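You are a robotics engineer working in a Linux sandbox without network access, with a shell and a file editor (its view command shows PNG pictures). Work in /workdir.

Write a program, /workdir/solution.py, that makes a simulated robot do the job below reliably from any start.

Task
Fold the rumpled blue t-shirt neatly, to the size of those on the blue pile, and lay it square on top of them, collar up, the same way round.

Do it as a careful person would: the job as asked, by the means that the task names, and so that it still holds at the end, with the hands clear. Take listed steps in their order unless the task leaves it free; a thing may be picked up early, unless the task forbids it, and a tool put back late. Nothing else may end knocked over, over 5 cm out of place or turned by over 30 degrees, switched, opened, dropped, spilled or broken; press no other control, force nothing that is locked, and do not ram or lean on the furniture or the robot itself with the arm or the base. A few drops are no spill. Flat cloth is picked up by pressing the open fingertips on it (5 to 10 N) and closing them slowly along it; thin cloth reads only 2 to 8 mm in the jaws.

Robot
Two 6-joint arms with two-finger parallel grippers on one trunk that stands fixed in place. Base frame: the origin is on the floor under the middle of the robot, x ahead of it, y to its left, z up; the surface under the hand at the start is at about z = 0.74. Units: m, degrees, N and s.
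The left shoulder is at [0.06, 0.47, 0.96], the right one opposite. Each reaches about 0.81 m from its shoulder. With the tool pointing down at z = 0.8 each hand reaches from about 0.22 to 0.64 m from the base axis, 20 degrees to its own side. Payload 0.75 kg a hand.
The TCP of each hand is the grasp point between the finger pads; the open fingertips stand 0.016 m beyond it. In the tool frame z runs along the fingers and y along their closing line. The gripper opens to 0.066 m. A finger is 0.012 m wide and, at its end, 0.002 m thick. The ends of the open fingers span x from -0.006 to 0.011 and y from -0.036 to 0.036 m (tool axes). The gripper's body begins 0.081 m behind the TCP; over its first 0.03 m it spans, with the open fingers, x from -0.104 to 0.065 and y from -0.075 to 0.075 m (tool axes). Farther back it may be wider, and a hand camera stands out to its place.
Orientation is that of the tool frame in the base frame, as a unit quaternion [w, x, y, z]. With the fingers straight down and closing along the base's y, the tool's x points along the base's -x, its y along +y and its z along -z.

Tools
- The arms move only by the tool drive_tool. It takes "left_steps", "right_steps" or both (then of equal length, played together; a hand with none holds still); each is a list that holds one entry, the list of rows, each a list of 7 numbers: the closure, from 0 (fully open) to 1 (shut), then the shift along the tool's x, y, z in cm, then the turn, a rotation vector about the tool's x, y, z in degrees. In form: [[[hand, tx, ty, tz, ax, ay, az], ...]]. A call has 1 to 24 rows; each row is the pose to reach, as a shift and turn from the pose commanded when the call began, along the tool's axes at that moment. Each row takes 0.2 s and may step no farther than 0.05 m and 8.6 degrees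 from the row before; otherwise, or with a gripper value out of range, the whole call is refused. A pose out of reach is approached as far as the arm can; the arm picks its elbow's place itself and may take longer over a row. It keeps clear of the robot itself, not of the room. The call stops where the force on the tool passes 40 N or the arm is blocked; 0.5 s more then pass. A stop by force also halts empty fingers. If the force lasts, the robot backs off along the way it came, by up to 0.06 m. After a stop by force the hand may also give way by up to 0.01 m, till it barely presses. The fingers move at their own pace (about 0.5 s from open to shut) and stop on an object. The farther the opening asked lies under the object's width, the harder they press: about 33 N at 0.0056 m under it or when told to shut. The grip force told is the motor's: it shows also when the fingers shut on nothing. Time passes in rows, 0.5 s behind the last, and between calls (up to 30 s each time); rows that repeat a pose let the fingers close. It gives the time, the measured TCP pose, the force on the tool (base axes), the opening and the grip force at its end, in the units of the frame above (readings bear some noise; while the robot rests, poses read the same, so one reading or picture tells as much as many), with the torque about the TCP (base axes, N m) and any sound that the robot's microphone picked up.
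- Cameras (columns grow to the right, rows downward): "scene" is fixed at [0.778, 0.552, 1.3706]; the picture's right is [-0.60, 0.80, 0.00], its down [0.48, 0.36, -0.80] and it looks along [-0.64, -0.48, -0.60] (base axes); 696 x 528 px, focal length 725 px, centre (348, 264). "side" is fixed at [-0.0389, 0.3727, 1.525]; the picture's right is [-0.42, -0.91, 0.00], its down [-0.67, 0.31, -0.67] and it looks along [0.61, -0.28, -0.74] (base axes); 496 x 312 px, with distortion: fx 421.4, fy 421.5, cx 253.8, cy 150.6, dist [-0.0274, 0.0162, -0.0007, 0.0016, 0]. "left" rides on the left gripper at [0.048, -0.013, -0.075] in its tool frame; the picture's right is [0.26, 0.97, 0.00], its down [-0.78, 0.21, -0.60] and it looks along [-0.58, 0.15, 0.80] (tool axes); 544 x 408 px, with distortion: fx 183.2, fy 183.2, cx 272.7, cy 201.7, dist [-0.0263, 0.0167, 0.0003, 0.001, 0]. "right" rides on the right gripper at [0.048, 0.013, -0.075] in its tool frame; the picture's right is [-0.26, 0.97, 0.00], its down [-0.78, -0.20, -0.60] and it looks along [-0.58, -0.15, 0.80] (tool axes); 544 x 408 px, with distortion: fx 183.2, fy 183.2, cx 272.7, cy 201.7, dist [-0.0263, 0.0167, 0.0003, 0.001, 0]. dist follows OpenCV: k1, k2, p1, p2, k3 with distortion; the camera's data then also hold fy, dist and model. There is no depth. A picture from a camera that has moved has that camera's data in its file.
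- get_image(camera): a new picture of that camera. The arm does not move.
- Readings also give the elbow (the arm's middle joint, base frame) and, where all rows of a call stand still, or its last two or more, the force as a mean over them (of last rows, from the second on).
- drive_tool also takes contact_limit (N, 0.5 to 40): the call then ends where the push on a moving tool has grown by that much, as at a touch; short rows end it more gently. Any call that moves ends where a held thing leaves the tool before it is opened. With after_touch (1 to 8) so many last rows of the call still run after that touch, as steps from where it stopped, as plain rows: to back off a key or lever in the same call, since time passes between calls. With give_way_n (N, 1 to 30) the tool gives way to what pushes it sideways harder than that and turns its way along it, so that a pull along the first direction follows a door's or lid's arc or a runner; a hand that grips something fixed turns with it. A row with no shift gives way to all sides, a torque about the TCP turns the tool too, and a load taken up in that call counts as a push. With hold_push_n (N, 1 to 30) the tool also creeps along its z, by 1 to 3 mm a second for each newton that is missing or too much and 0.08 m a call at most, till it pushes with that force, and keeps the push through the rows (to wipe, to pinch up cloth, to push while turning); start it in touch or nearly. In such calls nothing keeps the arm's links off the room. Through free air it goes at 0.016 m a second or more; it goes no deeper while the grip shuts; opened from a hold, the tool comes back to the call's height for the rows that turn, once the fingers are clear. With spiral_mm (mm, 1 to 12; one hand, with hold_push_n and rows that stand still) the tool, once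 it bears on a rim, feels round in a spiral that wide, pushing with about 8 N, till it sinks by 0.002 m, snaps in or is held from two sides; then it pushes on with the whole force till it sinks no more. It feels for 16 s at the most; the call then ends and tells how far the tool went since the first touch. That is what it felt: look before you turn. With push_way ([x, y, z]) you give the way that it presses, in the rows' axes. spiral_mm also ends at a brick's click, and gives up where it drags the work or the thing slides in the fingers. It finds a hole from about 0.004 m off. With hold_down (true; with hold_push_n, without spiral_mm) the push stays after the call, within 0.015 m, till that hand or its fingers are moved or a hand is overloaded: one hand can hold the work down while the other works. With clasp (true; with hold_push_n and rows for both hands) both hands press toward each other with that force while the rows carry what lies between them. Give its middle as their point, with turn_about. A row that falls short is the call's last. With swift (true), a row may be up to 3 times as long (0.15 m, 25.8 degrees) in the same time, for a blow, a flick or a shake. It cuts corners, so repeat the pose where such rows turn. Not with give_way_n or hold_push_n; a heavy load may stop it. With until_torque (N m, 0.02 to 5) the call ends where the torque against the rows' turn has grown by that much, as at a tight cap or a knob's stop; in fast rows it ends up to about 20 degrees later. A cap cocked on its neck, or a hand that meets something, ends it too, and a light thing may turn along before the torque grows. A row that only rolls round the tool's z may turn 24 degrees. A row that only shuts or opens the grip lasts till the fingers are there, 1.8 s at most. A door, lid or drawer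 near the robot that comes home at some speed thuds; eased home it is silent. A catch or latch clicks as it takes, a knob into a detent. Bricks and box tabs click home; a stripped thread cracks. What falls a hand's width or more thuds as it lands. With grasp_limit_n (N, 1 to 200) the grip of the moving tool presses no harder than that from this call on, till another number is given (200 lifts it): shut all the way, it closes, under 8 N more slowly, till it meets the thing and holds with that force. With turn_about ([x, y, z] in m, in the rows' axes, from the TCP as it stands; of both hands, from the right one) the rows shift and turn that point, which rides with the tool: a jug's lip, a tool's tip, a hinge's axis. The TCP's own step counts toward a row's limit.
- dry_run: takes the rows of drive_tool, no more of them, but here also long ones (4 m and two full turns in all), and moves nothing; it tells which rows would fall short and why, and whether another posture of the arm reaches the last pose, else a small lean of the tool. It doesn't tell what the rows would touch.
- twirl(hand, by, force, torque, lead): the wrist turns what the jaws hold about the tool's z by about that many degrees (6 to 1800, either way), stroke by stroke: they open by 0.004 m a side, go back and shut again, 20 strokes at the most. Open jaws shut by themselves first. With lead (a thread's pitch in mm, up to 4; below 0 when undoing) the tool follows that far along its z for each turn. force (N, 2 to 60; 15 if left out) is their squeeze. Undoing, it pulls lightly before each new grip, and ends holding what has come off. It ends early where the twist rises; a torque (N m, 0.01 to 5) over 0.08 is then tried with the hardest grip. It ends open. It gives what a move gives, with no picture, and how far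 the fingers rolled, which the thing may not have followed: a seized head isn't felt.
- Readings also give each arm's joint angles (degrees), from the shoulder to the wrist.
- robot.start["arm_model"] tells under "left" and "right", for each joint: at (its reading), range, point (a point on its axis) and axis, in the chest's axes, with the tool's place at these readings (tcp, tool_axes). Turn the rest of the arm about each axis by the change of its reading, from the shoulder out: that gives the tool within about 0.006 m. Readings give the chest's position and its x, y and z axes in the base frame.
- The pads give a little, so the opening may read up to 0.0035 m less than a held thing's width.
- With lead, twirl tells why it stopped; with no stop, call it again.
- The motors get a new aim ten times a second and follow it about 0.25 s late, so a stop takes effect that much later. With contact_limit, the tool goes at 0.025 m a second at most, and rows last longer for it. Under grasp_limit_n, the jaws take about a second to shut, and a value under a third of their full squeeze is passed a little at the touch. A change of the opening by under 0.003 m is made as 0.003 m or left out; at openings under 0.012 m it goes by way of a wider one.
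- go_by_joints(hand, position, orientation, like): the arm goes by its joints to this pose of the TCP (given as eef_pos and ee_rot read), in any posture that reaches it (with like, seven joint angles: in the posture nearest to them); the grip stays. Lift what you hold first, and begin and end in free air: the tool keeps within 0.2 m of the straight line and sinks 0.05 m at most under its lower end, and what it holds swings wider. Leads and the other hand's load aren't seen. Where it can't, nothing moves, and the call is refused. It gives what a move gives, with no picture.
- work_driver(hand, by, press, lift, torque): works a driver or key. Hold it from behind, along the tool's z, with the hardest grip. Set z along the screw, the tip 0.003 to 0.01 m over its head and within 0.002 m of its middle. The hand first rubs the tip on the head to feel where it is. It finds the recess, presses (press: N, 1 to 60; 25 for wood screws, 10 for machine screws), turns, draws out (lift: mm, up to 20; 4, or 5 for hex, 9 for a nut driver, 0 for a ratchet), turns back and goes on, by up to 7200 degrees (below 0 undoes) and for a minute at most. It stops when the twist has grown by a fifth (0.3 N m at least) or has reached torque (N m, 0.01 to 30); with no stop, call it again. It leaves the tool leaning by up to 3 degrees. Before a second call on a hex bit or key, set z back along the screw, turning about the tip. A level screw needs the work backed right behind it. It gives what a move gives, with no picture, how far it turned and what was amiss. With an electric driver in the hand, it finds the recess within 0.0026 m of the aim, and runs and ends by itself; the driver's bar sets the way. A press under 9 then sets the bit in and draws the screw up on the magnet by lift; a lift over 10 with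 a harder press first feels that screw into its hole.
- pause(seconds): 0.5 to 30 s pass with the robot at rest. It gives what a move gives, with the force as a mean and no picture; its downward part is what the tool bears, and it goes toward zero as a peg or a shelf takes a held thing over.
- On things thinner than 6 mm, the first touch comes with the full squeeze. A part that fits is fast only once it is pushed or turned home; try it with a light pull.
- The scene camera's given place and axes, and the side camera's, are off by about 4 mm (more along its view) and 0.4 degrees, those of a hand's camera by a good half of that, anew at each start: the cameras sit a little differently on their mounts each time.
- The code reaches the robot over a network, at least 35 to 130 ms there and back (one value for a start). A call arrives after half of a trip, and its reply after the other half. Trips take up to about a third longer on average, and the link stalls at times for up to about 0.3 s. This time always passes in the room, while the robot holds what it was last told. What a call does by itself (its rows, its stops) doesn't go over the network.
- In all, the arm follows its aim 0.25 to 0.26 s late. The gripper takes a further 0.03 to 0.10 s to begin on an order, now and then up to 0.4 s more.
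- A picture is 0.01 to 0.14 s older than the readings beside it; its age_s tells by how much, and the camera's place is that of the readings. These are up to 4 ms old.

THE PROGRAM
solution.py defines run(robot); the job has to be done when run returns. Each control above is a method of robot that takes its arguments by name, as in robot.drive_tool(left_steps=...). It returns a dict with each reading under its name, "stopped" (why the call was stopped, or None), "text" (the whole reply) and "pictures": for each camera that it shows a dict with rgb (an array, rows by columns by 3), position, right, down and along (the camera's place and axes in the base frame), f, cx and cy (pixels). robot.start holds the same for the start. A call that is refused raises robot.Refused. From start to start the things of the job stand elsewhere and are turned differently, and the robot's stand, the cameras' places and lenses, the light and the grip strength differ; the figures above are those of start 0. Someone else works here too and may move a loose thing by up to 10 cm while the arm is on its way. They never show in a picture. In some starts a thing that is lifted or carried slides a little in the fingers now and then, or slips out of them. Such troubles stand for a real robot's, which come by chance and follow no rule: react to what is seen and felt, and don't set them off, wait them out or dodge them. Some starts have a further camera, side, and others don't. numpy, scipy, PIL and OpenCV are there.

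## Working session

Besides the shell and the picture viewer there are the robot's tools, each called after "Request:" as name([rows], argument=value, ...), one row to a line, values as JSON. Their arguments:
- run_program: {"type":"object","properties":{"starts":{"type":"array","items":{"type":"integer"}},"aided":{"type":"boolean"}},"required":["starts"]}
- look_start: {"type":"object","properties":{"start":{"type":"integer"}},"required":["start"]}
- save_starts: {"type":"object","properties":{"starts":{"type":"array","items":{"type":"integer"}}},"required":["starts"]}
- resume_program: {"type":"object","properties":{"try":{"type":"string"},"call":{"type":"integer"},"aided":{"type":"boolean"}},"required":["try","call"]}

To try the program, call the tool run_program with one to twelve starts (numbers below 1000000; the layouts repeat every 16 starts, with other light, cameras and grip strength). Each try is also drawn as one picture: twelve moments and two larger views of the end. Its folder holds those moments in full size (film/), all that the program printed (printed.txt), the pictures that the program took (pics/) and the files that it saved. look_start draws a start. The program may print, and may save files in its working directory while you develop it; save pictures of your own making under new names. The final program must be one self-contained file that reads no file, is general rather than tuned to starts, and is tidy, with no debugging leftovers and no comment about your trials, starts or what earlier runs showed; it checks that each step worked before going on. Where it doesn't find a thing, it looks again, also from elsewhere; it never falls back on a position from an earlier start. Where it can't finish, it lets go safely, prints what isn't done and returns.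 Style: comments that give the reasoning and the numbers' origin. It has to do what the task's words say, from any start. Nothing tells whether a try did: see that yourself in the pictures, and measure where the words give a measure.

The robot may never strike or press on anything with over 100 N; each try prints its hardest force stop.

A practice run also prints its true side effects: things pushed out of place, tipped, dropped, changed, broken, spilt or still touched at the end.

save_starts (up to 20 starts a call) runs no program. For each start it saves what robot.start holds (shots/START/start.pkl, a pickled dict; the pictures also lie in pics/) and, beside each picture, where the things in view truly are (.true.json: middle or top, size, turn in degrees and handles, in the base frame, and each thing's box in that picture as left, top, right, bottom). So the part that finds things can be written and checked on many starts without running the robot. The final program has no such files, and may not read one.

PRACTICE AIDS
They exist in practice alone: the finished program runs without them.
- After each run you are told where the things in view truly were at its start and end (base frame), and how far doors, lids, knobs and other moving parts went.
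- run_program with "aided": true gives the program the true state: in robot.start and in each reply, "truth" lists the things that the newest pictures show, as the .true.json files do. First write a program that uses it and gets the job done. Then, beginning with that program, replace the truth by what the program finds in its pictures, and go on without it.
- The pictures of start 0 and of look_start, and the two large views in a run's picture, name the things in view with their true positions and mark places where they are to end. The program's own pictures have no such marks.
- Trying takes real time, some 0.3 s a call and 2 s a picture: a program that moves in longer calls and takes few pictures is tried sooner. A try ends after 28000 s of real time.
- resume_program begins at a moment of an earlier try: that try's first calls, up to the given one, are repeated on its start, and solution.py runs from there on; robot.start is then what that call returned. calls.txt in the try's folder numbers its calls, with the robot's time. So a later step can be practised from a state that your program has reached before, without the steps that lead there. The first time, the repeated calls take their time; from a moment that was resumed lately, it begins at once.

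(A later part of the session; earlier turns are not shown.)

```bash
cd /workdir; cat src/c_see.py
```

```text
# ------------------------------------------------------------------------------------------------ seeing

class View:
    """A hand camera's picture, sorted into cloth, print and what the fingers hide.

    The hand truly points some degrees from where it is read. `error` is that turn about the TCP; it stays
    nearly the same in the axes of the wrist, so one look helps the next.
    """

    def __init__(self, picture, hand, tip, axes, wrist_error, white=None):
        self.hand = hand
        self.place = np.array(picture['position'], float)
        self.axes = np.array([picture['right'], picture['down'], picture['along']], float).T
        self.lens = np.array([[picture['f'], 0, picture['cx']],
                              [0, picture.get('fy', picture['f']), picture['cy']], [0, 0, 1]], float)
        self.dist = np.array(picture.get('dist', [0] * 5), float)
        self.pivot = tip - TIP * axes[:, 2]
        self.wrist = wrist_axes(hand, tip, axes)
        self.error = self.wrist @ wrist_error
        self.rgb = cv2.GaussianBlur(picture['rgb'].astype(np.float32), (0, 0), 0.8) + 1
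        self.white = self.table_colour() if white is None else white
        self.sort_pixels()

    def pose(self, error=None):
        fix = turn(self.error if error is None else error)
        return self.pivot + fix @ (self.place - self.pivot), fix @ self.axes

    def rays(self, pixels):
        flat = cv2.undistortPoints(np.array(pixels, np.float64).reshape(-1, 1, 2), self.lens, self.dist)[:, 0]
        return raised(flat, 1.0)

    def on_table(self, rays):
        place, axes = self.pose()
        way = rays @ axes.T
        return place[:2] + way[:, :2] * ((TABLE_Z - place[2]) / np.minimum(way[:, 2], -1e-3))[:, None]

    def project(self, points):
        """Pixels by OpenCV's lens model; points far outside the field of view land off the picture."""
        place, axes = self.pose()
        local = (points - place) @ axes
        x, y = (local[..., i] / np.maximum(local[..., 2], 1e-6) for i in (0, 1))
        r2 = np.minimum(x * x + y * y, 5)
        k1, k2, p1, p2, k3 = self.dist
        k = 1 + r2 * (k1 + r2 * (k2 + r2 * k3))
        u = (x * k + 2 * p1 * x * y + p2 * (r2 + 2 * x * x)) * self.lens[0, 0] + self.lens[0, 2]
        v = (y * k + p1 * (r2 + 2 * y * y) + 2 * p2 * x * y) * self.lens[1, 1] + self.lens[1, 2]
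        return np.where((r2 < 5)[..., None], np.stack([u, v], -1), -99).astype(np.float32)

    def sample(self, image, points):
        return cv2.remap(image.astype(np.float32), self.project(points), None, cv2.INTER_LINEAR)

    def table_colour(self):
        """The white table gives the camera's brightness and colour cast."""
        seen = self.sample(self.rgb, raised(GRID[100:375:5, 95:595:5], TABLE_Z)).reshape(-1, 3)
        seen = seen[seen.min(1) > 0.5]
        level = seen.min(1)
        return np.median(seen[level >= 0.85 * np.percentile(level, 95)], 0)

    def sort_pixels(self):
        red, green, blue = np.moveaxis(self.rgb / self.white, -1, 0)
        self.light = (red + green + blue) / 3
        self.blueness = (blue - red) / (blue + red)     # 0 on the table, about 0.3 on the shirts
        self.print = (self.blueness < -0.15) & (green > 0.6)
        # The black fingers rise from the picture's lower edge to a wedge about its middle.
        dark = ndimage.binary_opening((blue < 0.42) & ((self.blueness < 0.22) | (blue < 0.2)), np.ones((5, 5)))
        v, u = np.indices(red.shape)
        side, down = np.abs(u - self.lens[0, 2]) / self.lens[0, 0], (v - self.lens[1, 2]) / self.lens[1, 1]
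        dark &= down > np.maximum(-0.32 + 0.2 * side, 2.0 * (side - 0.95))
        self.hidden = ndimage.binary_dilation(np.maximum.accumulate(dark, 0), iterations=4)
        self.cloth = ((self.blueness > 0.15) | self.print) & ~self.hidden

    def rim_pixels(self):
        """Sub-pixel points where the plain table top ends, and the directions in which it gets brighter."""
        level = np.log(cv2.GaussianBlur(self.light, (0, 0), 1.0))
        du, dv = (cv2.Sobel(level, cv2.CV_32F, *order) / 8 for order in ((1, 0), (0, 1)))
        slope = np.hypot(du, dv)
        taken = ndimage.binary_dilation(self.cloth, iterations=4) | self.hidden
        plain = (np.abs(self.blueness) < 0.08) & (self.light > 0.6) & ~taken
        bright = slope[plain & (self.light > 0.85)]
        grain = max(0.008, 3.5 * np.median(bright)) if len(bright) else 0.008
        labels, _ = ndimage.label(ndimage.binary_opening(plain & (slope < grain), np.ones((3, 3))))
        u, v = self.project(raised(GRID[140:350:5, 120:570:5], TABLE_Z)).reshape(-1, 2).astype(int).T
        inside = (u >= 0) & (v >= 0) & (u < level.shape[1]) & (v < level.shape[0])
        votes = np.bincount(labels[v[inside], u[inside]], minlength=1)
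        top = np.isin(labels, [label for label in np.nonzero(votes >= 8)[0] if label])
        v, u = np.nonzero((slope > grain) & ~taken & ndimage.binary_dilation(top, iterations=7))
        pixels, here = np.c_[u, v].astype(float), slope[v, u]
        inward = np.c_[du[v, u], dv[v, u]] / here[:, None]

        def at(image, steps):
            return ndimage.map_coordinates(image, (pixels + steps * inward)[:, ::-1].T, order=1)
        ahead, behind = at(slope, 1), at(slope, -1)
        keep = (here > ahead) & (here >= behind) & (np.maximum(at(top * 1.0, 5), at(top * 1.0, 8)) > 0.5)
        peak = 0.5 * (ahead - behind) / np.maximum(2 * here - ahead - behind, 1e-9)
        return (pixels + inward * peak[:, None])[keep], inward[keep]

    def table_edges(self):
        """Rays to each straight edge of the table that shows: {(base axis, outward sign): rays}."""
        pixels, inward = self.rim_pixels()
        if len(pixels) < 30:
            return {}
        rays = self.rays(pixels)
        spots = self.on_table(rays)
        normals = spin(self.on_table(self.rays(pixels + spin(inward, 90))) - spots, 90)
        normals *= (np.sign(np.sum(normals * (spots - self.on_table(self.rays(pixels + inward))), 1))
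                    / (np.linalg.norm(normals, axis=1) + 1e-9))[:, None]
        edges, chance = {}, np.random.default_rng(0)
        for axis, sign, low, high in ((0, -1, 0.1, 0.42), (0, 1, 0.72, 1.3), (1, -1, -0.95, -0.35), (1, 1, 0.45, 1.0)):
            chosen = rays[(sign * normals[:, axis] > 0.9) & (spots[:, axis] > low) & (spots[:, axis] < high)]
            if len(chosen) >= 30:       # the line through two of them that most others lie on
                lines = np.cross(*chosen[chance.integers(len(chosen), size=(2, 300))])
                lines /= np.linalg.norm(lines[:, :2], axis=1)[:, None] + 1e-12
                near = (np.abs(lines @ chosen.T) * self.lens[0, 0] < 0.8) & (np.abs(lines).sum(1) > 0.5)[:, None]
                best = near[np.argmax(near.sum(1))]
                if best.sum() >= 30:
                    edges[axis, sign] = chosen[best]
        return edges


def calibrate(views, table, doubt):
    """Turns the views, by about `doubt` degrees, so that the table's edges come out square and in one place.

    `table` holds the edges' coordinates; those that it lacks are found along the way.
    """
    edges = [view.table_edges() for view in views]
    pairs = [(index, side) for index, found in enumerate(edges) for side in found]
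    new = sorted({side for _, side in pairs} - set(table))
    prior = np.concatenate([view.error for view in views])

    def misfit(values, index, side):
        """Pixels between the edge as seen and as it should show."""
        where = table[side] if side in table else values[len(prior) + new.index(side)]
        place, axes = views[index].pose(values[3 * index:3 * index + 3])
        line = np.cross([where, where, TABLE_Z] - place, np.eye(3)[1 - side[0]]) @ axes
        return edges[index][side][::3] @ line / np.linalg.norm(line[:2]) * views[index].lens[0, 0]

    def misfits(values):
        return np.concatenate([(values[:len(prior)] - prior) / doubt] + [misfit(values, *pair) for pair in pairs])

    first = np.r_[prior, [np.median(np.concatenate([view.on_table(found[side])[:, side[0]]
                                                    for view, found in zip(views, edges) if side in found]))
                          for side in new]]
    while True:
        values = least_squares(misfits, first, loss='soft_l1').x
        turned = np.linalg.norm((values[:len(prior)] - prior).reshape(-1, 3), axis=1) > 4 * doubt
        spread = [np.sqrt(np.mean(misfit(first if turned[index] else values, index, side) ** 2)) for index, side in pairs]
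        if max(spread, default=0) < 3:
            break
        pairs.pop(int(np.argmax(spread)))       # a line that fits badly, or only a much-turned view, is no edge of the table
    for index, view in enumerate(views):
        view.error = values[3 * index:3 * index + 3]
    table.update(zip(new, values[len(prior):]))


class Plan:
    """The table from above, true for things at height z.

    `cloth` and `print` are +1 on these, -1 beside them and 0 where no view shows the table.
    `seams` is +1 on dark lines in the cloth and about 0 where it is plain.
    """

    def __init__(self, views, z, table):
        points, total, weight = raised(GRID, z), 0, 1e-9
        for view in views:
            cloth, printed, shown, level = np.moveaxis(
                view.sample(np.dstack([view.cloth, view.print, ~view.hidden, np.log(view.light)]), points), -1, 0)
            # A seam is some 2.5 % darker than the blue within 0.01 m of it.
            blue = ndimage.binary_erosion(cloth - printed > 0.99, iterations=2).astype(np.float32)
            around = cv2.GaussianBlur(level * blue, (0, 0), 5) / (cv2.GaussianBlur(blue, (0, 0), 5) + 1e-6)
            dark = blue * np.clip((around - cv2.GaussianBlur(level, (0, 0), 0.8)) / 0.025, -1, 1)
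            way = points - view.pose()[0]
            # Steep views count most, as a wrong height or tilt shifts them least.
            share = (way[..., 2] ** 2 / np.sum(way ** 2, -1)) ** 3
            share *= np.minimum(ndimage.distance_transform_edt(shown > 0.99) / 10, 1)
            total, weight = total + share * np.array([2 * cloth - 1, 2 * printed - 1, dark]), weight + share
        # Blue things beyond the table are none of the job; cloth may hang a little over the near edges.
        inside = ((GRID > [table[0, -1] - 0.02, table[1, -1] - 0.03]) & (GRID < [table[0, 1] - 0.03, table[1, 1]])).all(-1)
        self.cloth, self.print, self.seams = np.where(inside, total / weight, np.reshape([-1, -1, 0], (3, 1, 1)))


def read(field, points):
    return ndimage.map_coordinates(field, np.moveaxis((points - GRID_ORIGIN) / CELL, -1, 0), order=1).astype(np.float32)


def window(field, frame, low, high):
    """The field in a frame's own axes, between two corners given in cells."""
    return read(field, frame.at(*CELL * np.mgrid[low[0]:high[0] + 1, low[1]:high[1] + 1]))


def locate(field, lines, guess, reach, swing, depth=0.016, ridge=False):
    """Fits lines to a field, within `reach` and `swing` of a guess. Gives their frame and a score.

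    The score is 1 if the field is +1 for `depth` to their left and -1 as far to their right, or with `ridge`, +1 about them.
    """
    corners = np.concatenate(lines)
    low, high = np.floor((corners.min(0) - depth) / CELL).astype(int), np.ceil((corners.max(0) + depth) / CELL).astype(int)
    cells = CELL * np.moveaxis(np.mgrid[low[0]:high[0] + 1, low[1]:high[1] + 1], 0, -1)
    pattern, nearest = np.zeros(cells.shape[:2], np.float32), np.full(cells.shape[:2], depth)
    for start, end in (piece for line in lines for piece in zip(line, line[1:])):
        along, across = np.moveaxis(Frame(start, heading(end - start)).own(cells), -1, 0)
        beside = (along >= 0) & (along <= np.linalg.norm(end - start)) & (np.abs(across) < nearest)
        profile = 1 - np.abs(across) / depth if ridge else np.clip(across / CELL, -1, 1)
        pattern[beside], nearest[beside] = profile[beside], np.abs(across[beside])

    def best(frame, margin):
        scores = cv2.matchTemplate(window(field, frame, low - margin, high + margin), pattern, cv2.TM_CCORR)
        cell = np.unravel_index(np.argmax(scores), scores.shape)
        return Frame(frame.at(*CELL * (np.array(cell) - margin)), frame.angle), scores.max() / np.abs(pattern).sum()

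    frame, _ = max((best(Frame(guess.origin, guess.angle + angle), round(reach / CELL))
                    for angle in np.linspace(-swing, swing, swing + 1)), key=lambda found: found[1])
    return max((best(Frame(frame.origin, frame.angle + angle), 5) for angle in np.linspace(-2, 2, 9)),
               key=lambda found: found[1])


def drift(plan, close, spot):
    """The shift that takes the plan round a spot to where a close view shows it, and how well they then agree."""
    radius, margin = np.array([45, 45]), 15     # cells: 9 cm are compared, at shifts of up to 3 cm
    near = np.exp(-np.sum((CELL * np.mgrid[-45:46, -45:46]) ** 2, 0) / (2 * 0.035 ** 2))
    seen = window(close.cloth, Frame(spot, 0), -radius, radius) * near.astype(np.float32)
    expected = window(plan.cloth, Frame(spot, 0), -radius - margin, radius + margin)
    agreement = 1 + (cv2.matchTemplate(expected, seen, cv2.TM_CCORR)
                     - cv2.matchTemplate(np.abs(expected), np.abs(seen), cv2.TM_CCORR)) / (np.abs(seen).sum() + 1e-9)
    shifts = -CELL * np.moveaxis(np.mgrid[-margin:margin + 1, -margin:margin + 1], 0, -1)
    # Along a straight edge all shifts agree alike; a small toll on their length picks the shortest.
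    cell = np.unravel_index(np.argmax(agreement - 40 * np.sum(shifts ** 2, -1)), agreement.shape)
    return shifts[cell], agreement[cell]


def patches(mask):
    """The connected parts of a mask that are large enough for a shirt, largest first."""
    labels, _ = ndimage.label(ndimage.binary_fill_holes(ndimage.binary_opening(mask, iterations=2)))
    areas = np.bincount(labels.ravel()) * CELL ** 2
    return [labels == label for label in np.argsort(-areas) if label and areas[label] > 0.02]


def extreme(points, angle):
    reach = points @ unit(angle)
    return points[reach > reach.max() - 0.002].mean(0)


class Eyes:
    """Takes the hand cameras round the table."""

    # Two places for each hand (tip, axes) whose views together hold the whole table and its four edges.
    POSTS = {'left': [([0.36, 0.33, 1.13], tool(-15)), ([0.45, 0.30, 1.20], tool(-15, 20, 0))],
             'right': [([0.36, -0.14, 1.10], tool(15, 5, 50)), ([0.45, -0.14, 1.18], tool(15, 24, 25))]}

    def __init__(self, arms):
        self.arms = arms
        self.table = {}
        self.wrist_error = {hand: np.zeros(3) for hand in SIDE}
        self.white = {}

    def view(self, hand, white=None):
        picture = self.arms.robot.get_image(camera=hand)['pictures'][hand]
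        view = View(picture, hand, *self.arms.pose(hand), self.wrist_error[hand], white)
        self.white[hand] = view.white
        return view

    def close_up(self, hand):
        """A plan from low over the cloth, where too little of the table may show to give its colour."""
        return self.plan([self.view(hand, self.white[hand])], CLOTH_Z)

    def survey(self, posts=None):
        """Views from each post in turn. The fingers are shut, as they then hide least."""
        posts, arms, views = posts or self.POSTS, self.arms, []
        for stage in zip(*posts.values()):
            arms.move({hand: [arms.clear(hand), Way(tip, axes, 0)] for hand, (tip, axes) in zip(posts, stage)})
            views += [self.view(hand) for hand in posts]
        known = len(self.table) == 4
        calibrate(views, self.table, 0.7 if known else 3.0)
        if len(self.table) < 4:
            raise Setback("the table's edges were not all seen")
        if not known:
            self.wrist_error = {hand: np.mean([view.wrist.T @ view.error for view in views if view.hand == hand], 0)
                                for hand in SIDE}
        return views

    def plan(self, views, z):
        return Plan(views, z, self.table)

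    def levelled(self, hand, tip, axes, dip):
        """The axes to ask for so that, in truth, the closing line is level or dips by so much along the tool's y."""
        closing = turn(wrist_axes(hand, tip, axes) @ self.wrist_error[hand]) @ axes[:, 1]
        return axes @ turn([(np.degrees(np.arcsin(closing[2])) + dip) / max(-axes[2, 2], 0.7), 0, 0])
```

```bash
cd /workdir; cat src/e_job.py
```

```text
# --------------------------------------------------------------------------------------------- the shirt

def rumpled_marks(cells):
    """The heading across the rumpled shirt, its far hem corner, and a spot on the sleeve at its other end."""
    along = np.linalg.eigh(np.cov(cells.T))[1][:, 1]
    frame = Frame([0, 0], heading(along * np.sign(along[1])) - 90)
    far, left = frame.own(cells).T
    # Its far side is nearly straight, and gives the heading better than its bulk does.
    steps = np.arange(left.min() + 0.05, left.max() - 0.05, 0.005)
    slope = theilslopes([far[np.abs(left - step) < 0.003].max() for step in steps], steps)[0]
    yaw = frame.angle - np.degrees(np.arctan(slope)) - 2.2
    shoulder, cuff = extreme(cells, yaw - 123), extreme(cells, yaw - 43)
    return yaw, extreme(cells, yaw + 32), shoulder + 0.25 * (cuff - shoulder)


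class Pack:
    """The shirt where it lies folded in half, front up, with the fold (its "foot") toward the robot."""

    def __init__(self, plan, mask):
        lower_edge = np.array([(0.08, 1), (0, 1), (0, -1), (0.08, -1)]) * [1, SHIRT_WIDTH / 2]
        foot, score = locate(plan.cloth, [lower_edge], Frame(GRID[mask].mean(0) - 0.17 * unit(-12), -12), 0.11, 28, depth=0.03)
        self.found = score > 0.6 and (plan.print[mask] > 0).any()
        # Wrinkles make the foot narrower than the shirt. It ends at the first gap; a sleeve may lie beyond that.
        out = np.arange(0.2, 0.256, 0.001)
        left, right = (out[np.argmax(np.r_[read(plan.cloth, foot.at(0.03, side * out[:-1])) < 0, True])] for side in (1, -1))
        self.frame, self.width = Frame(foot.at(0, (left - right) / 2), foot.angle), min(left + right, SHIRT_WIDTH)
        self.cells = self.frame.own(GRID[mask])
        # The seams tell where the upper layer lies; its outline would not, as the hem reaches as far.
        front, clearness = locate(plan.seams, SEAMS, Frame(self.frame.at(PACK_LENGTH, 0), foot.angle), 0.04, 8, 0.007, True)
        self.open = clearness > 0.23     # about 0.5 with the collar in view, 0.1 while it lies doubled over the print
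        self.length, self.middle = self.frame.own(front.origin)
        self.shoulder = self.frame.own(front.at(shoulder_drop(SHOULDER_GRIP), SHOULDER_GRIP))
        # The hem may be hidden at the grip, but it shows on both sides, where the shoulders slope away.
        self.hem = np.interp(self.shoulder[1], [-0.2, 0.2], [self.top(-0.2), self.top(0.2)])
        say('pack foot', self.frame.origin, foot.angle, score, 'width', self.width, 'collar', np.array([self.length, self.middle]), front.angle - foot.angle, 'clear', clearness, 'hem', self.hem - self.shoulder[0], self.top(self.shoulder[1]) - self.shoulder[0], 'foot', [round(self.fold(u), 3) for u in (0.21, 0.137, 0, -0.137, -0.21)])  #D
        self.front = front  #D

    def fold(self, left):
        """Where the fold lies, so far to the left of the middle; it is not quite straight."""
        return np.clip(self.cells[np.abs(self.cells[:, 1] - left) < 0.008, 0].min(initial=1), -0.02, 0.04)

    def top(self, left):
        return self.cells[np.abs(self.cells[:, 1] - left) < 0.003, 0].max(initial=0)


class Job:
    def __init__(self, robot):
        self.arms = Arms(robot)
        self.eyes = Eyes(self.arms)
        self.pile = Pile(self.arms, self.eyes)
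        self.foot_hangs = self.setbacks = 0

    @property
    def edge(self):
        return self.eyes.table[0, -1]

    def pinch(self, plan, grips, flat=SIDE, rows=2, dip=0):
        """Pinches the cloth with each hand: {hand: (spot, yaw, least lean, gap)}.

        From close above, the hand's camera shows where the cloth lies against the fingers, whatever the arm's error.
        That steers the hands that are to grip by a `flat` edge; raised edges show shifted, and serve only as a check.
        """
        arms, spots = self.arms, {hand: grip[0] for hand, grip in grips.items()}

        def over(height):
            tips = {hand: raised(spots[hand], TABLE_Z + height) for hand in grips}
            return {hand: [Way(tips[hand], self.eyes.levelled(hand, tips[hand], pinching(hand, spots[hand], yaw, lean), dip), gap)]
                    for hand, (_, yaw, lean, gap) in grips.items()}

        for attempt in range(3):
            arms.move(over(0.09), lean=False)
            arms.move(over(0.035), 0.025, lean=False)
            for hand in grips if attempt == 0 else ():
                shift, agreement = drift(plan, self.eyes.close_up(hand), spots[hand])
                say('pinch', hand, spots[hand], 'shift', shift, 'agree', agreement)  #D
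                if agreement < 0.5:
                    raise Setback('the shirt does not lie where it was seen')
                spots[hand] = spots[hand] + shift * (hand in flat)
            for height in (0.02, 0.005):
                arms.move(over(height), 0.02, offset=True, lean=False)
            dbg_pic(*grips)  #D
            arms.close_on_table(grips, rows)
            # Under 1 mm, the jaws hold just a shred of the edge; that is put up with only at the last attempt.
            arms.holding |= {hand for hand in grips if arms.width(hand) >= 0.001 or (attempt == 2 and not arms.empty(hand))}
            grips = {hand: grip for hand, grip in grips.items() if hand not in arms.holding}
            if not grips:
                return
            arms.release({hand: [0, 0] for hand in grips})
        raise Setback('the fingers do not get hold of the cloth')

    def spread_out(self, plan, mask):
        """Lifts the shirt by its far side and draws it out over the table. The right hand keeps the sleeve."""
        arms = self.arms
        yaw, corner, sleeve = rumpled_marks(GRID[mask])
        say('marks', yaw, corner, sleeve, np.linalg.norm(corner - sleeve))  #D
        if not 0.48 < np.linalg.norm(corner - sleeve) < 0.60:       # 0.555 m of cloth lie between the two
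            raise Setback('the shirt lies too much in a heap to tell its corner and sleeve')
        corner = corner - spin([0.002, 0.006], yaw)
        self.pinch(plan, {'left': (corner, yaw, 0, 0.05), 'right': (sleeve, yaw - 10, 0, 0.05)}, flat=['left'], rows=3)
        arms.move({hand: [Way(arms.tip(hand) + [0, 0, 0.1])] for hand in SIDE})
        # It hangs just in front of the table, as there is no height to clear it; 0.555 m apart, the grips are taut.
        front, ahead = self.edge - 0.03, tool(0)
        arms.move({'left': [Way([0.38, 0.53, 1.05], ahead), Way([0.33, 0.53, 1.34], ahead), Way([front, 0.555, 1.34], ahead)],
                   'right': [Way([0.38, 0, 1.07], ahead), Way([0.33, 0, 1.37], ahead), Way([front, 0, 1.37], ahead)]})
        # The right hand runs out of reach at x = 0.68, so it stays up and draws the collar to 0.31 m from the edge.
        height, hem = 0.917 + (self.edge - 0.125) / 0.79, min(self.edge + 0.54, 0.775)
        paths = {'left': [[front, 0.555, 1.09], [self.edge + 0.18, 0.555, 0.93], [hem - 0.07, 0.555, 0.85]],
                 'right': [[front, 0, 1.12], [self.edge + 0.2, 0, height - 0.02], [0.667, 0, height]]}
        arms.move({hand: [Way(tip, ahead) for tip in path] for hand, path in paths.items()})
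        arms.move({'left': [Way([hem, 0.555, TABLE_Z + 0.035], ahead)], 'right': [Way([0.677, 0, 0.95], ahead)]}, 0.03)
        arms.release({'left': [-0.01, 0.02]})

    def take_near_shoulder(self):
        """Pinches the free shoulder with the left hand. Gives that grip's distance from the shirt's middle."""
        for posts in ([([0.40, 0.33, 1.13], tool(-15)), ([0.36, 0.16, 1.08], tool(-30, 5))],
                      [([0.36, 0.26, 1.16], tool(-25)), ([0.33, 0.12, 1.03], tool(-20, 5))]):
            plan = self.eyes.plan(self.eyes.survey({'left': posts}), CLOTH_Z)
            dbg_pic('scene')  #D
            plan.cloth[self.pile.covers(GRID)] = 0
            frame, score = locate(plan.cloth, [neckline(-0.26, 0.07)], Frame([self.edge + 0.31, -0.03], -90), 0.15, 45)
            say('neckline', frame.origin, frame.angle, score)  #D
            if score > 0.6:
                break
        else:
            raise Setback('the collar has not come to lie open')
        for out in np.arange(0.235, 0.15, -0.005):
            spot = frame.at(shoulder_drop(out) - 0.01, -out)
            if spot[0] > max(NEAREST_X, self.edge + 0.018):
                break
        self.pinch(plan, {'left': (spot, frame.angle + 105, 0, 0.045)})
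        return out

    def fold_in_half(self, out):
        """Hangs the shirt by its shoulders, lays its lower half down toward the robot and its upper half on that."""
        arms = self.arms
        upper = 0.262                   # from the grips to the fold: the pile's length less the shoulders' slope
        fold = max(NEAREST_X + 0.015, self.edge + 0.035)
        hem = fold + 0.565 - upper      # the grips hang 0.60 m over the hem, which is dragged by 0.035 m
        # The right hand holds its sleeve about 0.31 m from the middle, where the shirt is shorter. It goes as far left as it
        # can. The hands part 0.01 m more than the cloth is long, as the least slack lets it sag and wrinkle.
        longer = {'left': 0.003 + 0.4 * (0.235 - out), 'right': -0.037}
        y = {'right': SHOULDER['right'][1] + np.sqrt(0.68 ** 2 - (hem - 0.07) ** 2)}
        y['left'] = y['right'] + 0.32 + out
        say('half: fold', fold, 'hem', hem, 'upper', upper, 'y', y, 'out', out)  #D

        def path(*points):
            """Waypoints from (x, height over the table), each hand's farther from the table along the cloth."""
            return {hand: [Way([x + longer[hand] * max(x - fold, 0) * slant / np.hypot(max(x - fold, 0) * slant, z), y[hand],
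                                TABLE_Z + z + longer[hand] * z / np.hypot(max(x - fold, 0) * slant, z)], tool(-90))
                           for x, z, slant in points] for hand in SIDE}

        arms.move({'left': [Way(arms.tip('left') + [0, 0, 0.08])]})
        top = path((0.50, 0.64, 0))
        arms.move({'left': [Way([0.28, 0.13, 1.10], tool(-30)), Way([0.36, y['left'] - 0.08, 1.33], tool(-65))] + top['left'],
                   'right': [Way([0.60, -0.03, 1.15], tool(-30)), Way([0.54, y['right'], 1.31], tool(-65))] + top['right']})
        arms.move(path((hem - 0.01, 0.64, 0)), 0.015)
        dbg_pic('scene')  #D
        arms.move(path((hem - 0.045, 0.57, 0)), 0.03)
        arms.follow(path((hem - 0.16, 0.46, 0), (fold - 0.035, upper + 0.02, 0)), 0.03)
        dbg_pic('scene')  #D
        arms.follow(path((fold - 0.035, upper - 0.005, 0), (fold + 0.1, upper - 0.08, 1), (fold + upper - 0.06, 0.09, 1),
                         (fold + upper, 0.025, 1)), 0.03)
        arms.release({hand: [0.02, 0] for hand in SIDE})

    def hang_by_foot(self, plan, pack):
        """Hangs the pack by its fold and lays it down, collar first. The new fold runs through the two grips."""
        arms = self.arms
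        wrinkled = (SHIRT_WIDTH - pack.width) / 2
        spots = {hand: pack.frame.at(pack.fold(side * FOOT_GRIP) + FOLD_GRIP, side * (FOOT_GRIP - wrinkled))
                 for hand, side in SIDE.items()}
        self.pinch(plan, {hand: (spots[hand], pack.frame.angle - 90 * side, 0, 0.045) for hand, side in SIDE.items()})
        self.foot_hangs += 1
        # The hands part by what the wrinkles hold, and by 0.016 m to make up for their lag; the knit gives 2 N for each 0.01 m.
        middle = (arms.tip('left') + arms.tip('right')) / 2
        half = np.linalg.norm(arms.tip('left') - arms.tip('right')) / 2 + wrinkled + 0.008
        # The pack lands turned toward the right hand, and as far from the pile as lets that hand reach its shoulder (0.685 m).
        angle = -21
        x = max(NEAREST_X, self.edge) - spin([0, -FOOT_GRIP], angle)[0]
        shoulder = Frame([x, 0], angle).at(0.31, -PILE_HALF[1]) - SHOULDER['right'][:2]
        foot = Frame([x, np.sqrt(0.685 ** 2 - shoulder[0] ** 2) - shoulder[1]], angle)

        def held(frame, up, z, eased=0):
            return {hand: Way(raised(frame.at(up, side * (half - eased)), TABLE_Z + z), tool(frame.angle - 90 * side))
                    for hand, side in SIDE.items()}

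        def path(*points):
            return both(held(foot, *point) for point in points)

        arms.move({hand: [Way(arms.tip(hand) + [0, 0, 0.06])] for hand in SIDE}, 0.035)
        arms.move(both([held(Frame(middle[:2], pack.frame.angle), 0.12, 0.27), held(foot, 0.30, 0.445), held(foot, 0.385, 0.42)]), 0.035)
        dbg_pic('scene')  #D
        # The hands stay a little farther out than they are high, so that the cloth is drawn along and does not curl under.
        # They ease the stretch before they open, or the fold would snap toward the hand that opens last.
        arms.move(path((0.385, 0.37)), 0.02)
        arms.follow(path((0.332, 0.31), (0.177, 0.175), (0.027, 0.05, 0.002), (0.012, 0.02, 0.005)))
        arms.release({hand: [0, 0] for hand in SIDE})

    def lay_on_pile(self, plan, pack):
        """Hangs the pack by the line of its right-hand fold and lays it on the pile: left side first, then back over that."""
        arms, pile = self.arms, self.pile.frame
        line, angle, yaw = pack.middle - PILE_HALF[1] - 0.003, pack.frame.angle, {'left': -90, 'right': 70}
        # The right hand closes square to the shoulder's edge and has to hold both layers. Its inner finger starts on both;
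        # the outer one stands beyond both, lower by a layer's thickness, and sweeps them in.
        near = np.clip(pack.hem, pack.shoulder[0] - 0.015, pack.shoulder[0]) + 0.002
        gap = np.clip(2 * (pack.top(pack.shoulder[1]) + 0.014 - near), 0.05, FULL_GAP)
        spots = {'right': (near, pack.shoulder[1]), 'left': (pack.fold(line) + FOLD_GRIP, line)}
        self.pinch(plan, {'right': (pack.frame.at(*spots['right']), angle + yaw['right'], 0, gap)}, rows=3, dip=-3)
        self.pinch(plan, {'left': (pack.frame.at(*spots['left']), angle + yaw['left'], 12, 0.045)})
        middle, half = (arms.tip('left') + arms.tip('right')) / 2, np.linalg.norm(arms.tip('left') - arms.tip('right')) / 2
        # How far the middle between the grips lies above that of the pack; the stretch is 0.006 m to each side.
        centre = (spots['left'][0] + spots['right'][0] - max(pack.length, pack.hem)) / 2 - 0.004
        half += 0.006
        say('span', 2 * half, 'L', pack.length, 'hem', pack.hem - pack.shoulder[0], 'gap', gap, 'c', centre, 'hangs', self.foot_hangs)  #D

        def aloft(*points):
            return {hand: [Way(raised(Frame([x, y], turned).at(-side * half, 0), z), tool(turned + yaw[hand]))
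                           for x, y, z, turned in points] for hand, side in SIDE.items()}

        def above(*points):
            """Waypoints from (left of the pile's middle, height over its top, share of the change to the last pose).

            In that pose the stretch is eased, so that the fold does not snap, and the right hand leans out of the way.
            """
            ways = {hand: [] for hand in SIDE}
            for left, z, share in points:
                # High over the pile, both hands keep back as far as the left one needs to reach.
                ups, apart = centre + 0.005 * (1 - share) - np.arange(0, 0.06, 0.002), half - 0.007 * share
                reach = np.linalg.norm(raised(pile.at(ups - apart, left), PILE_TOP + z) - SHOULDER['left'], axis=1)
                up = ups[np.argmin(np.maximum(reach, STRETCH - 0.004))]
                ways['left'].append(Way(raised(pile.at(up - apart, left), PILE_TOP + z), tool(pile.angle + yaw['left'])))
                ways['right'].append(Way(raised(pile.at(up + apart, left + 0.005 + 0.011 * share), PILE_TOP + z),
                                         tool(pile.angle + yaw['right'], 30 * share, pile.angle + 90)))
            return ways

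        arms.move({hand: [Way(arms.tip(hand) + [0, 0, 0.06])] for hand in SIDE}, 0.03)
        dbg_pic('scene', 'side', 'right')  #D
        arms.move(aloft((middle[0], middle[1] + 0.01, 1.02, angle), (middle[0], middle[1] + 0.03, 1.14, angle - 10),
                        (0.42, -0.03, 1.31, -45)), 0.03)
        dbg_pic('scene', 'side')  #D
        arms.move(above((-0.10, 0.54, 0)), 0.02)
        arms.robot.pause(seconds=1.0)
        dbg_pic('scene', 'side', 'left')  #D
        arms.move(above((-0.09, 0.505, 0)), 0.025)
        arms.follow(above((0, 0.415, 0)))
        dbg_pic('left', 'right')  #D
        arms.follow(above((0.08, 0.335, 0), (0.154, 0.252, 0)))
        dbg_pic('scene', 'side', 'left', 'right')  #D
        arms.follow(above((0.112, 0.185, 0), (0.024, 0.097, 0.33), (-0.065, 0.049, 0.67), (0.015 - PILE_HALF[1], 0.025, 1)))
        dbg_pic('side', 'left', 'right')  #D
        self.pile.laden = True
        arms.release({hand: -0.02 * unit(pile.angle + 90) for hand in SIDE})
        say('laid on', pile.origin, pile.angle)  #D
        arms.move({'left': [Way([0.38, 0.05, 1.02], tool(-40, 10), 0), Way(*Eyes.POSTS['left'][0])]})

    def stack_faults(self):
        """Looks down on the pile and names what is amiss with the shirt on it."""
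        pile = self.pile.frame
        posts = [(raised(pile.origin + [ahead, 0], 1.16), tool(0)) for ahead in (-0.1, 0.06)]
        plan = self.eyes.plan(self.eyes.survey({'right': posts}), PILE_TOP + 0.015)
        front, score = locate(plan.print, [PRINT], Frame(pile.at(PILE_HALF[0], 0), pile.angle), 0.1, 20, depth=0.008)
        shift = pile.own(front.at(*PRINT[:3].mean(0))) - PRINT[:3].mean(0) - [PILE_HALF[0], 0]
        overhang = max(((np.abs(pile.own(GRID[mask])) - PILE_HALF).max() for mask in patches(plan.cloth > 0)), default=0)
        say('stack', shift, front.angle - pile.angle, score, 'overhang', overhang)  #D
        checks = {'its front does not show on top': score < 0.3, 'it lies off the middle': np.abs(shift).max() > 0.025,
                  'it lies askew': abs(front.angle - pile.angle) > 8, 'it sticks out over the pile': overhang > 0.025}
        return [fault for fault, found in checks.items() if found]

    def next_step(self):
        views = self.eyes.survey()
        self.pile.find(views)
        plan = self.eyes.plan(views, CLOTH_Z)
        plan.cloth[self.pile.covers(GRID)] = 0
        masks = patches(plan.cloth > 0)
        if not masks:
            raise Setback('the shirt is not to be seen')
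        pack = Pack(plan, masks[0])
        turned = Frame([0.35 + 0.4 * self.edge, -0.315], -79)
        if not pack.found:
            self.pile.go_home()
            self.foot_hangs = 0
            self.spread_out(plan, masks[0])
            self.fold_in_half(self.take_near_shoulder())
        elif not self.pile.is_at(turned, slack=2):
            self.pile.slide_to(turned, GRID[masks[0]][:, 1].min())
        elif self.foot_hangs < (1 if pack.open else 3):
            self.hang_by_foot(plan, pack)
        else:
            self.lay_on_pile(plan, pack)

    def let_go(self):
        """Lays what the hands still hold down in the middle of the table, and takes them away open."""
        arms = self.arms
        held, arms.holding = arms.holding, set()
        if any(arms.tip(hand)[2] > TABLE_Z + 0.05 for hand in held):
            middle = np.mean([arms.tip(hand) for hand in held], 0)
            place = np.array([0.45, 0.2 + 0.1 * np.mean([SIDE[hand] for hand in held])])
            with suppress(Setback):
                arms.move({hand: [arms.clear(hand), Way([0.36, 0.5 * SIDE[hand], 1.13], tool(0))] for hand in SIDE if hand not in held})
                arms.move({hand: [Way(raised(place + (arms.tip(hand) - middle)[:2], z),
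                                      tool(heading(spin(arms.aim[hand][1][:2, 1], -90)) if len(held) > 1 else 0))
                                  for z in (middle[2], TABLE_Z + 0.05)] for hand in held})
        with suppress(Setback):
            arms.release({hand: [0, 0] for hand in SIDE if hand in held or arms.tip(hand)[2] < TABLE_Z + 0.1})

    def attempt(self, step):
        """Runs a step and gives its result. After a setback, the hands are left empty and clear."""
        try:
            return step()
        except Setback as trouble:
            print('Setback:', trouble)
            say('SETBACK', trouble)  #D
            self.setbacks += 1
            self.let_go()


def run(robot):
    robot = Logged(robot)  #D
    job = Job(robot)
    Logged.job = job  #D
    for _ in range(9):      # four steps do the job when all goes well
        if not job.pile.laden and job.setbacks < 4:
            job.attempt(job.next_step)
    if job.pile.laden: job.attempt(job.stack_faults); dbg_pic('scene', 'side')  #D
    for _ in range(2):
        job.attempt(job.pile.go_home)
    faults = job.attempt(job.stack_faults) if job.pile.laden else ['it is not on the pile']
    if faults is None:
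        print('The shirt was laid on the pile, but the result could not be checked.')
    elif faults:
        print('Not done with the shirt:', '; '.join(faults))
    else:
        print('The shirt lies folded on the pile.')
    if job.pile.home:
        print('Not done: the pile is not back in its place.')
```

```bash
cd /workdir; cat src/d_pile.py src/z_debug.py src/build.sh; cat dev/t32.py; cat dev/t31.py
```

```text
# ---------------------------------------------------------------------------------------------- the pile

RUN_UP = 0.04       # the fingers come down so far before the pile, more than the errors of its place and theirs


def shoulder_drop(left):
    return np.interp(np.abs(left), NECKLINE[:, 1], NECKLINE[:, 0])


def neckline(right, left):
    """The outline of collar and shoulders between two distances from the shirt's middle."""
    steps = np.unique(np.clip(np.r_[-NECKLINE[:, 1], NECKLINE[:, 1]], right, left))
    return np.c_[shoulder_drop(steps), steps]


def slid(centre, angle, spot, way, length):
    """Where a push at `spot` along `way` (in the pile's own axes) leaves the pile once its middle has gone `length`.

    A slowly pushed slab turns by the push's moment over the square of its radius of gyration, here 0.121 m.
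    """
    turned = np.degrees(length * (spot[..., 0] * way[..., 1] - spot[..., 1] * way[..., 0]) / 0.121 ** 2)
    return centre + spin(way, angle + turned / 2) * (length * np.sinc(turned / 360))[..., None], angle + turned


class Pile:
    """Keeps track of the pile, and slides it with the right hand's shut fingertips."""

    def __init__(self, arms, eyes):
        self.arms, self.eyes = arms, eyes
        self.frame = None       # its middle, and the way to its collar
        self.home = None        # set while it is pushed out of its place
        self.laden = False      # set once the shirt lies on it
        top = neckline(-PILE_HALF[1], PILE_HALF[1]) + [PILE_HALF[0], 0]
        self.outline = np.r_[top, PILE_HALF * [[-1, 1], [-1, -1]], top[:1]]

    def find(self, views):
        # Seen from aside, its outline lies some 12 mm under its top, or at its top with one more shirt on it.
        plan = self.eyes.plan([view for view in views if view.hand == 'right'], PILE_TOP - 0.012 * (not self.laden))
        frame, score = locate(plan.cloth, [self.outline], self.frame, 0.12, 20) if self.frame else (None, 0)
        if score < 0.6:     # search round each print; on the pile it lies 0.03 m below the middle
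            labels, count = ndimage.label(ndimage.binary_dilation(plan.print > 0, iterations=6))
            for label in range(1, count + 1):
                spot = GRID[labels == label].mean(0)
                for angle in (0, 90, 180, -90) if np.sum(labels == label) * CELL ** 2 > 0.005 else ():
                    found, fit = locate(plan.cloth, [self.outline], Frame(spot + 0.03 * unit(angle), angle), 0.04, 45)
                    if fit > score and found.own(spot)[0] < 0:
                        frame, score = found, fit
        say('pile', frame and frame.origin, frame and frame.angle, 'score', score)  #D
        if score > 0.4:
            self.frame = frame
        elif not self.laden:    # if the shirt hangs over and hides the outline, the reckoning of the pushes has to do
            raise Setback('the pile is not to be seen')

    def covers(self, points):
        return (np.abs(self.frame.own(points)) < PILE_HALF + 0.014).all(-1)

    def is_at(self, goal, slack=1):
        return (np.linalg.norm(self.frame.origin - goal.origin) < 0.022 * slack
                and abs(self.frame.angle - goal.angle) < 7 * slack)

    def best_push(self, goal, left_limit):
        """The first of the three pushes that come nearest to the goal, by a beam search; None if no push helps."""
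        # The lowest shirt lies 0.007 m nearer to the collar than the outline. Pushes keep off the corners, where fingers slip.
        faces = [((up, -side * PILE_HALF[1]), (0, side)) for side in (1, -1) for up in np.linspace(-0.10, 0.10, 9)]
        faces += [((0.007 - end * PILE_HALF[0], left), (end, 0)) for end in (1, -1) for left in np.linspace(-0.09, 0.09, 7)]
        pushes = [(*faces[0], 0)] + [(*face, length) for face in faces for length in np.arange(0.02, 0.10, 0.01)]
        spot, way, length = (np.array(part, float) for part in zip(*pushes))
        corners = self.outline[[0, -4, -3, -2]]
        centres, angles = self.frame.origin[None], np.array([self.frame.angle])
        costs, firsts = np.zeros(1), None
        for _ in range(3):
            total = costs[:, None] + 0.05 * length + 0.007 * (length > 0)
            for share in (0, 0.5, 1):
                centre, angle = slid(centres[:, None], angles[:, None], spot, way, share * length)
                # The fingers stay within reach, off the shirt and over the table, as they could catch on its edge.
                # The pile stays on the table and off the robot.
                tip = centre + spin(spot - RUN_UP * way, angle)
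                excess = [np.linalg.norm(tip - SHOULDER['right'][:2], axis=-1) - 0.665, NEAREST_X - tip[..., 0],
                          tip[..., 1] + 0.02 - left_limit, 3 * (self.eyes.table[1, -1] + 0.005 - tip[..., 1])]
                if share:
                    rim = centre[..., None, :] + spin(corners, angle[..., None])
                    excess += [rim[..., 1].max(-1) - max(left_limit, -0.085), NEAREST_X - 0.05 - rim[..., 0].min(-1),
                               self.eyes.table[1, -1] - 0.05 - rim[..., 1].min(-1)]
                total = total + np.maximum(excess, 0).sum(0) * (length > 0)
            miss = np.hypot(np.linalg.norm(centre - goal.origin, axis=-1), 0.12 * np.radians(angle - goal.angle))
            i, j = np.unravel_index(np.argsort(total + miss, axis=None)[:400], total.shape)
            centres, angles, costs = centre[i, j], angle[i, j], total[i, j]
            firsts = j if firsts is None else np.where(firsts[i], firsts[i], j)
        return (spot[firsts[0]], way[firsts[0]], length[firsts[0]]) if firsts[0] else None

    def push(self, spot, way, length):
        arms, start = self.arms, self.frame
        halfway = Frame(*slid(start.origin, start.angle, spot, way, length / 2))
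        flip = 180 * round((bearing('right', halfway.at(*spot)) - halfway.angle - heading(way)) / 180)

        def pose(share, back, z):
            frame = Frame(*slid(start.origin, start.angle, spot, way, share * length))
            tip, toward = raised(frame.at(*spot - back * way), z), frame.angle + heading(way)
            # Leaning, the fingers touch the lowest shirt only; near the platform the hand has no room for that.
            lean = 15 * (np.clip((tip[0] - NEAREST_X) / 0.06, 0, 1) if unit(toward)[0] > 0.3 else 1)
            return Way(tip, tool(toward + flip, lean, toward), 0)

        arms.move({'right': [arms.clear('right'), pose(0, RUN_UP, TABLE_Z + 0.14)]})
        arms.move({'right': [pose(0, RUN_UP, TABLE_Z + 0.025)]}, 0.02)
        z = TABLE_Z + 0.01 - np.clip(arms.lag('right')[2], -0.01, 0.015)
        short = 0.003 if self.laden else 0.008      # the fingers' thickness, less their lag under the heavier pile
        arms.move({'right': [pose(0, RUN_UP, z)] + [pose(share, short, z) for share in np.linspace(0, 1, 7)]}, 0.015)
        self.frame = Frame(*slid(start.origin, start.angle, spot, way, length))
        # The fingers rise as they draw back: the arm lags, and tips dragged over the table would jam on it.
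        arms.move({'right': [pose(1, 0.025, TABLE_Z + 0.035), pose(1, RUN_UP + 0.005, TABLE_Z + 0.06),
                             pose(1, RUN_UP + 0.01, TABLE_Z + 0.14)]}, 0.03)

    def slide_to(self, goal, left_limit):
        """Pushes and looks in turn, keeping to the right of y = left_limit."""
        for _ in range(9):
            push = None if self.is_at(goal) else self.best_push(goal, left_limit)
            say('push', push, 'goal', goal.origin, goal.angle, 'limit', left_limit)  #D
            if not push:
                break
            self.home = self.home or self.frame
            self.push(*push)
            self.find(self.eyes.survey({'right': Eyes.POSTS['right']}))
        if not self.is_at(goal, slack=2):
            raise Setback('the pile has not slid to its place')

    def go_home(self):
        if self.home:
            self.slide_to(self.home, np.inf)
            self.home = None



import sys as _sys, time as _time, pickle as _pickle
np.set_printoptions(precision=3, suppress=True, linewidth=200, legacy='1.25')
VARIANT = 0


def say(*a):
    open('dbg.txt', 'a').write(' '.join(str(round(x, 3)) if isinstance(x, float) else str(x) for x in a) + '\n')


def dbg_pic(*cams):
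    for c in cams:
        try:
            Logged.me.get_image(camera=c)
        except Logged.me.Refused:
            pass


class Logged:
    job = None

    def __init__(s, robot):
        global VARIANT
        s.r, s.start, s.Refused, s.log, s.t0, s.n = robot, robot.start, robot.Refused, [], _time.time(), 0
        Logged.me = s
        VARIANT = int(robot.start['pictures']['left']['rgb'].astype(int).sum()) // 7 % 12
        say('variant', VARIANT)

    def __getattr__(s, what):
        def call(**k):
            names, f, paths = [], _sys._getframe(1), None
            while f:
                names.append(f.f_code.co_name)
                if f.f_code.co_name == 'drive': paths = f.f_locals['paths']
                f = f.f_back
            name = 'pic ' + k['camera'] if what == 'get_image' else 'look' if 'survey' in names else 'shut' if 'close_on_table' in names else \
                next((n for n in names if n in ('release', 'pinch', 'push', 'let_go', 'spread_out', 'fold_in_half', 'hang_by_foot', 'lay_on_pile')), names[2])
            try:
                rep = getattr(s.r, what)(**k)
            except s.Refused as e:
                if what != 'get_image': say('REFUSED', name, what, str(e)[:200])
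                raise
            s.n += 1
            aims = {h: (paths[h][-1][:2] if paths and h in paths else Logged.job.arms.aim[h]) for h in SIDE}
            s.log.append((s.n, name, {a: v for a, v in rep.items() if a != 'pictures'}, aims))
            _pickle.dump(s.log, open('log.pkl', 'wb'))
            if what != 'get_image':
                o = f"[{s.n} {name} t={rep.get('t')} real={_time.time() - s.t0:.0f}] {what if what != 'drive_tool' else ''} {(rep.get('stopped') or '')[:70]}"
                for h in SIDE:
                    if paths and h not in paths: continue
                    R = Rotation.from_quat(np.roll(rep[h + '_ee_rot'], -1)).as_matrix(); p = np.array(rep[h + '_eef_pos']) + TIP * R[:, 2]
                    o += f"\n    {h[0]} {p.round(3)} off {((p - aims[h][0]) * 1000).round(0)} F{np.round(rep[h + '_contact_force'])} w{rep[h + '_gripper_width']} " + ' '.join(v[:80] for a, v in rep.items() if a.startswith(h + ' hand'))
                    if paths:
                        w = min((float(slack(h, r[0], r[1][None, :, 2])[0]), i) for i, r in enumerate(paths[h]))
                        if w[0] < 1.5: o += f'\n   !! slack {name} {h} {paths[h][w[1]][0]} {w[0]:.1f}'
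                say(o)
            return rep
        return call
cd /workdir/src
if [ "$1" = final ]; then cat [a-y]_*.py | grep -v '#D$' > ../solution.py; else cat [a-z]_*.py > ../solution.py; fi
cat [a-z]_*.py > ../dev/cur.py
exec(open('/workdir/dev/nv.py').read())
import re
np.set_printoptions(precision=3,suppress=True,linewidth=250,legacy='1.25')
def say(*a): pass
out=[]
for d in dirs(sys.argv[1]):
    t=open(d+'/dbg.txt').read()
    if 'laid on' not in t: continue
    n=int(re.findall(r'\nspan .*\n\[(\d+)',t)[-1]); P=re.findall(r'pinch (\w+) \[ *(\S+) +(\S+) *\] shift \[ *(\S+) +(\S+) *\] agree (\S+)',t)[-2:]
    EV=events(d); e=E(); L=[g for k,g in EV if k=='look' and g]; e.group(L[0]); g=[g for g in L if g[0][3]<n][-1]; V=e.group(g)
    its=[it for k,gg in EV if k=='pinch' for it in gg if g[-1][3]<it[3]<n]
    pl=Pile(None,e); pl.find(V); plan=e.plan(V,CLOTH_Z); plan.cloth[pl.covers(GRID)]=0
    row={}
    for p in P:
        it=[i for i in its if i[0]==p[0]][0]; v=e.v(it,True); spot=np.array(p[1:3],float); c=e.plan([v],CLOTH_Z); f=Frame(spot,0)
        row[p[0]]=dict(spot=spot,shift=np.array(p[3:5],float),agree=float(p[5]),plan={k:window(getattr(plan,k),f,(-75,-75),(75,75)) for k in('cloth','seams')},close={k:window(getattr(c,k),f,(-75,-75),(75,75)) for k in('cloth','seams')},
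          a=Canvas(V,CLOTH_Z,f,(-0.1,0.1),(-0.1,0.1),0.001).im,b=Canvas([v],CLOTH_Z,f,(-0.1,0.1),(-0.1,0.1),0.001).im)
    out.append((nm(d),row)); print(nm(d),*[(h,r['shift'],round(r['agree'],3)) for h,r in row.items()])
pickle.dump(out,open('/tmp/close.pkl','wb'))
ims=[]
for name,row in out:
    r=row['right']; b=r['b'].copy(); cv2.circle(b,(int(100-1000*r['shift'][1]),int(100-1000*r['shift'][0])),3,(255,0,0),-1); a=r['a'].copy(); cv2.circle(a,(100,100),3,(255,0,0),-1); cv2.putText(a,name,(3,14),0,0.45,(255,0,0),1); ims+= [a,b]
sheet(ims,8)
exec(open('/workdir/dev/nv.py').read())
import re
np.set_printoptions(precision=0,suppress=True,linewidth=250,legacy='1.25')
Z22={704:.799,706:.793,707:.79,708:.79,710:.792,712:.791,714:.791,717:.797,718:.79,719:.79}
for d in dirs(sys.argv[1]):
    if 'laid on' not in open(d+'/dbg.txt').read(): continue
    lg=pickle.load(open(d+'/log.pkl','rb')); i=next(i for i,x in enumerate(lg) if x[1]=='lay_on_pile')
    dist=lambda r:np.linalg.norm(pose_of(r,'left')[0]-pose_of(r,'right')[0])
    j=max(k for k in range(i) if lg[k][1]=='shut'); d0=dist(lg[j][2])
    R=[x[2] for x in lg[i:] if x[1]=='lay_on_pile' and 'left_eef_pos' in x[2]]
    R=[r for r in R if pose_of(r,'left')[0][2]>0.80 or pose_of(r,'left')[0][1]<-0.05][:11]
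    tr=[t for x in lg for t in (x[2].get('truth') or []) if t['name']=='blue t-shirt']
    z=(tr[-1]['centre'][2],tr[-1]['top_z']) if tr else (Z22.get(int(d.split('start')[-1]),0),0)
    print(nm(d),'z %.3f top %.3f'%z,'d %.0f'%(1000*d0),'stretch',1000*(np.array([dist(r) for r in R])-d0),'dz',1000*np.array([pose_of(r,'right')[0][2]-pose_of(r,'left')[0][2] for r in R[:7]]))
```

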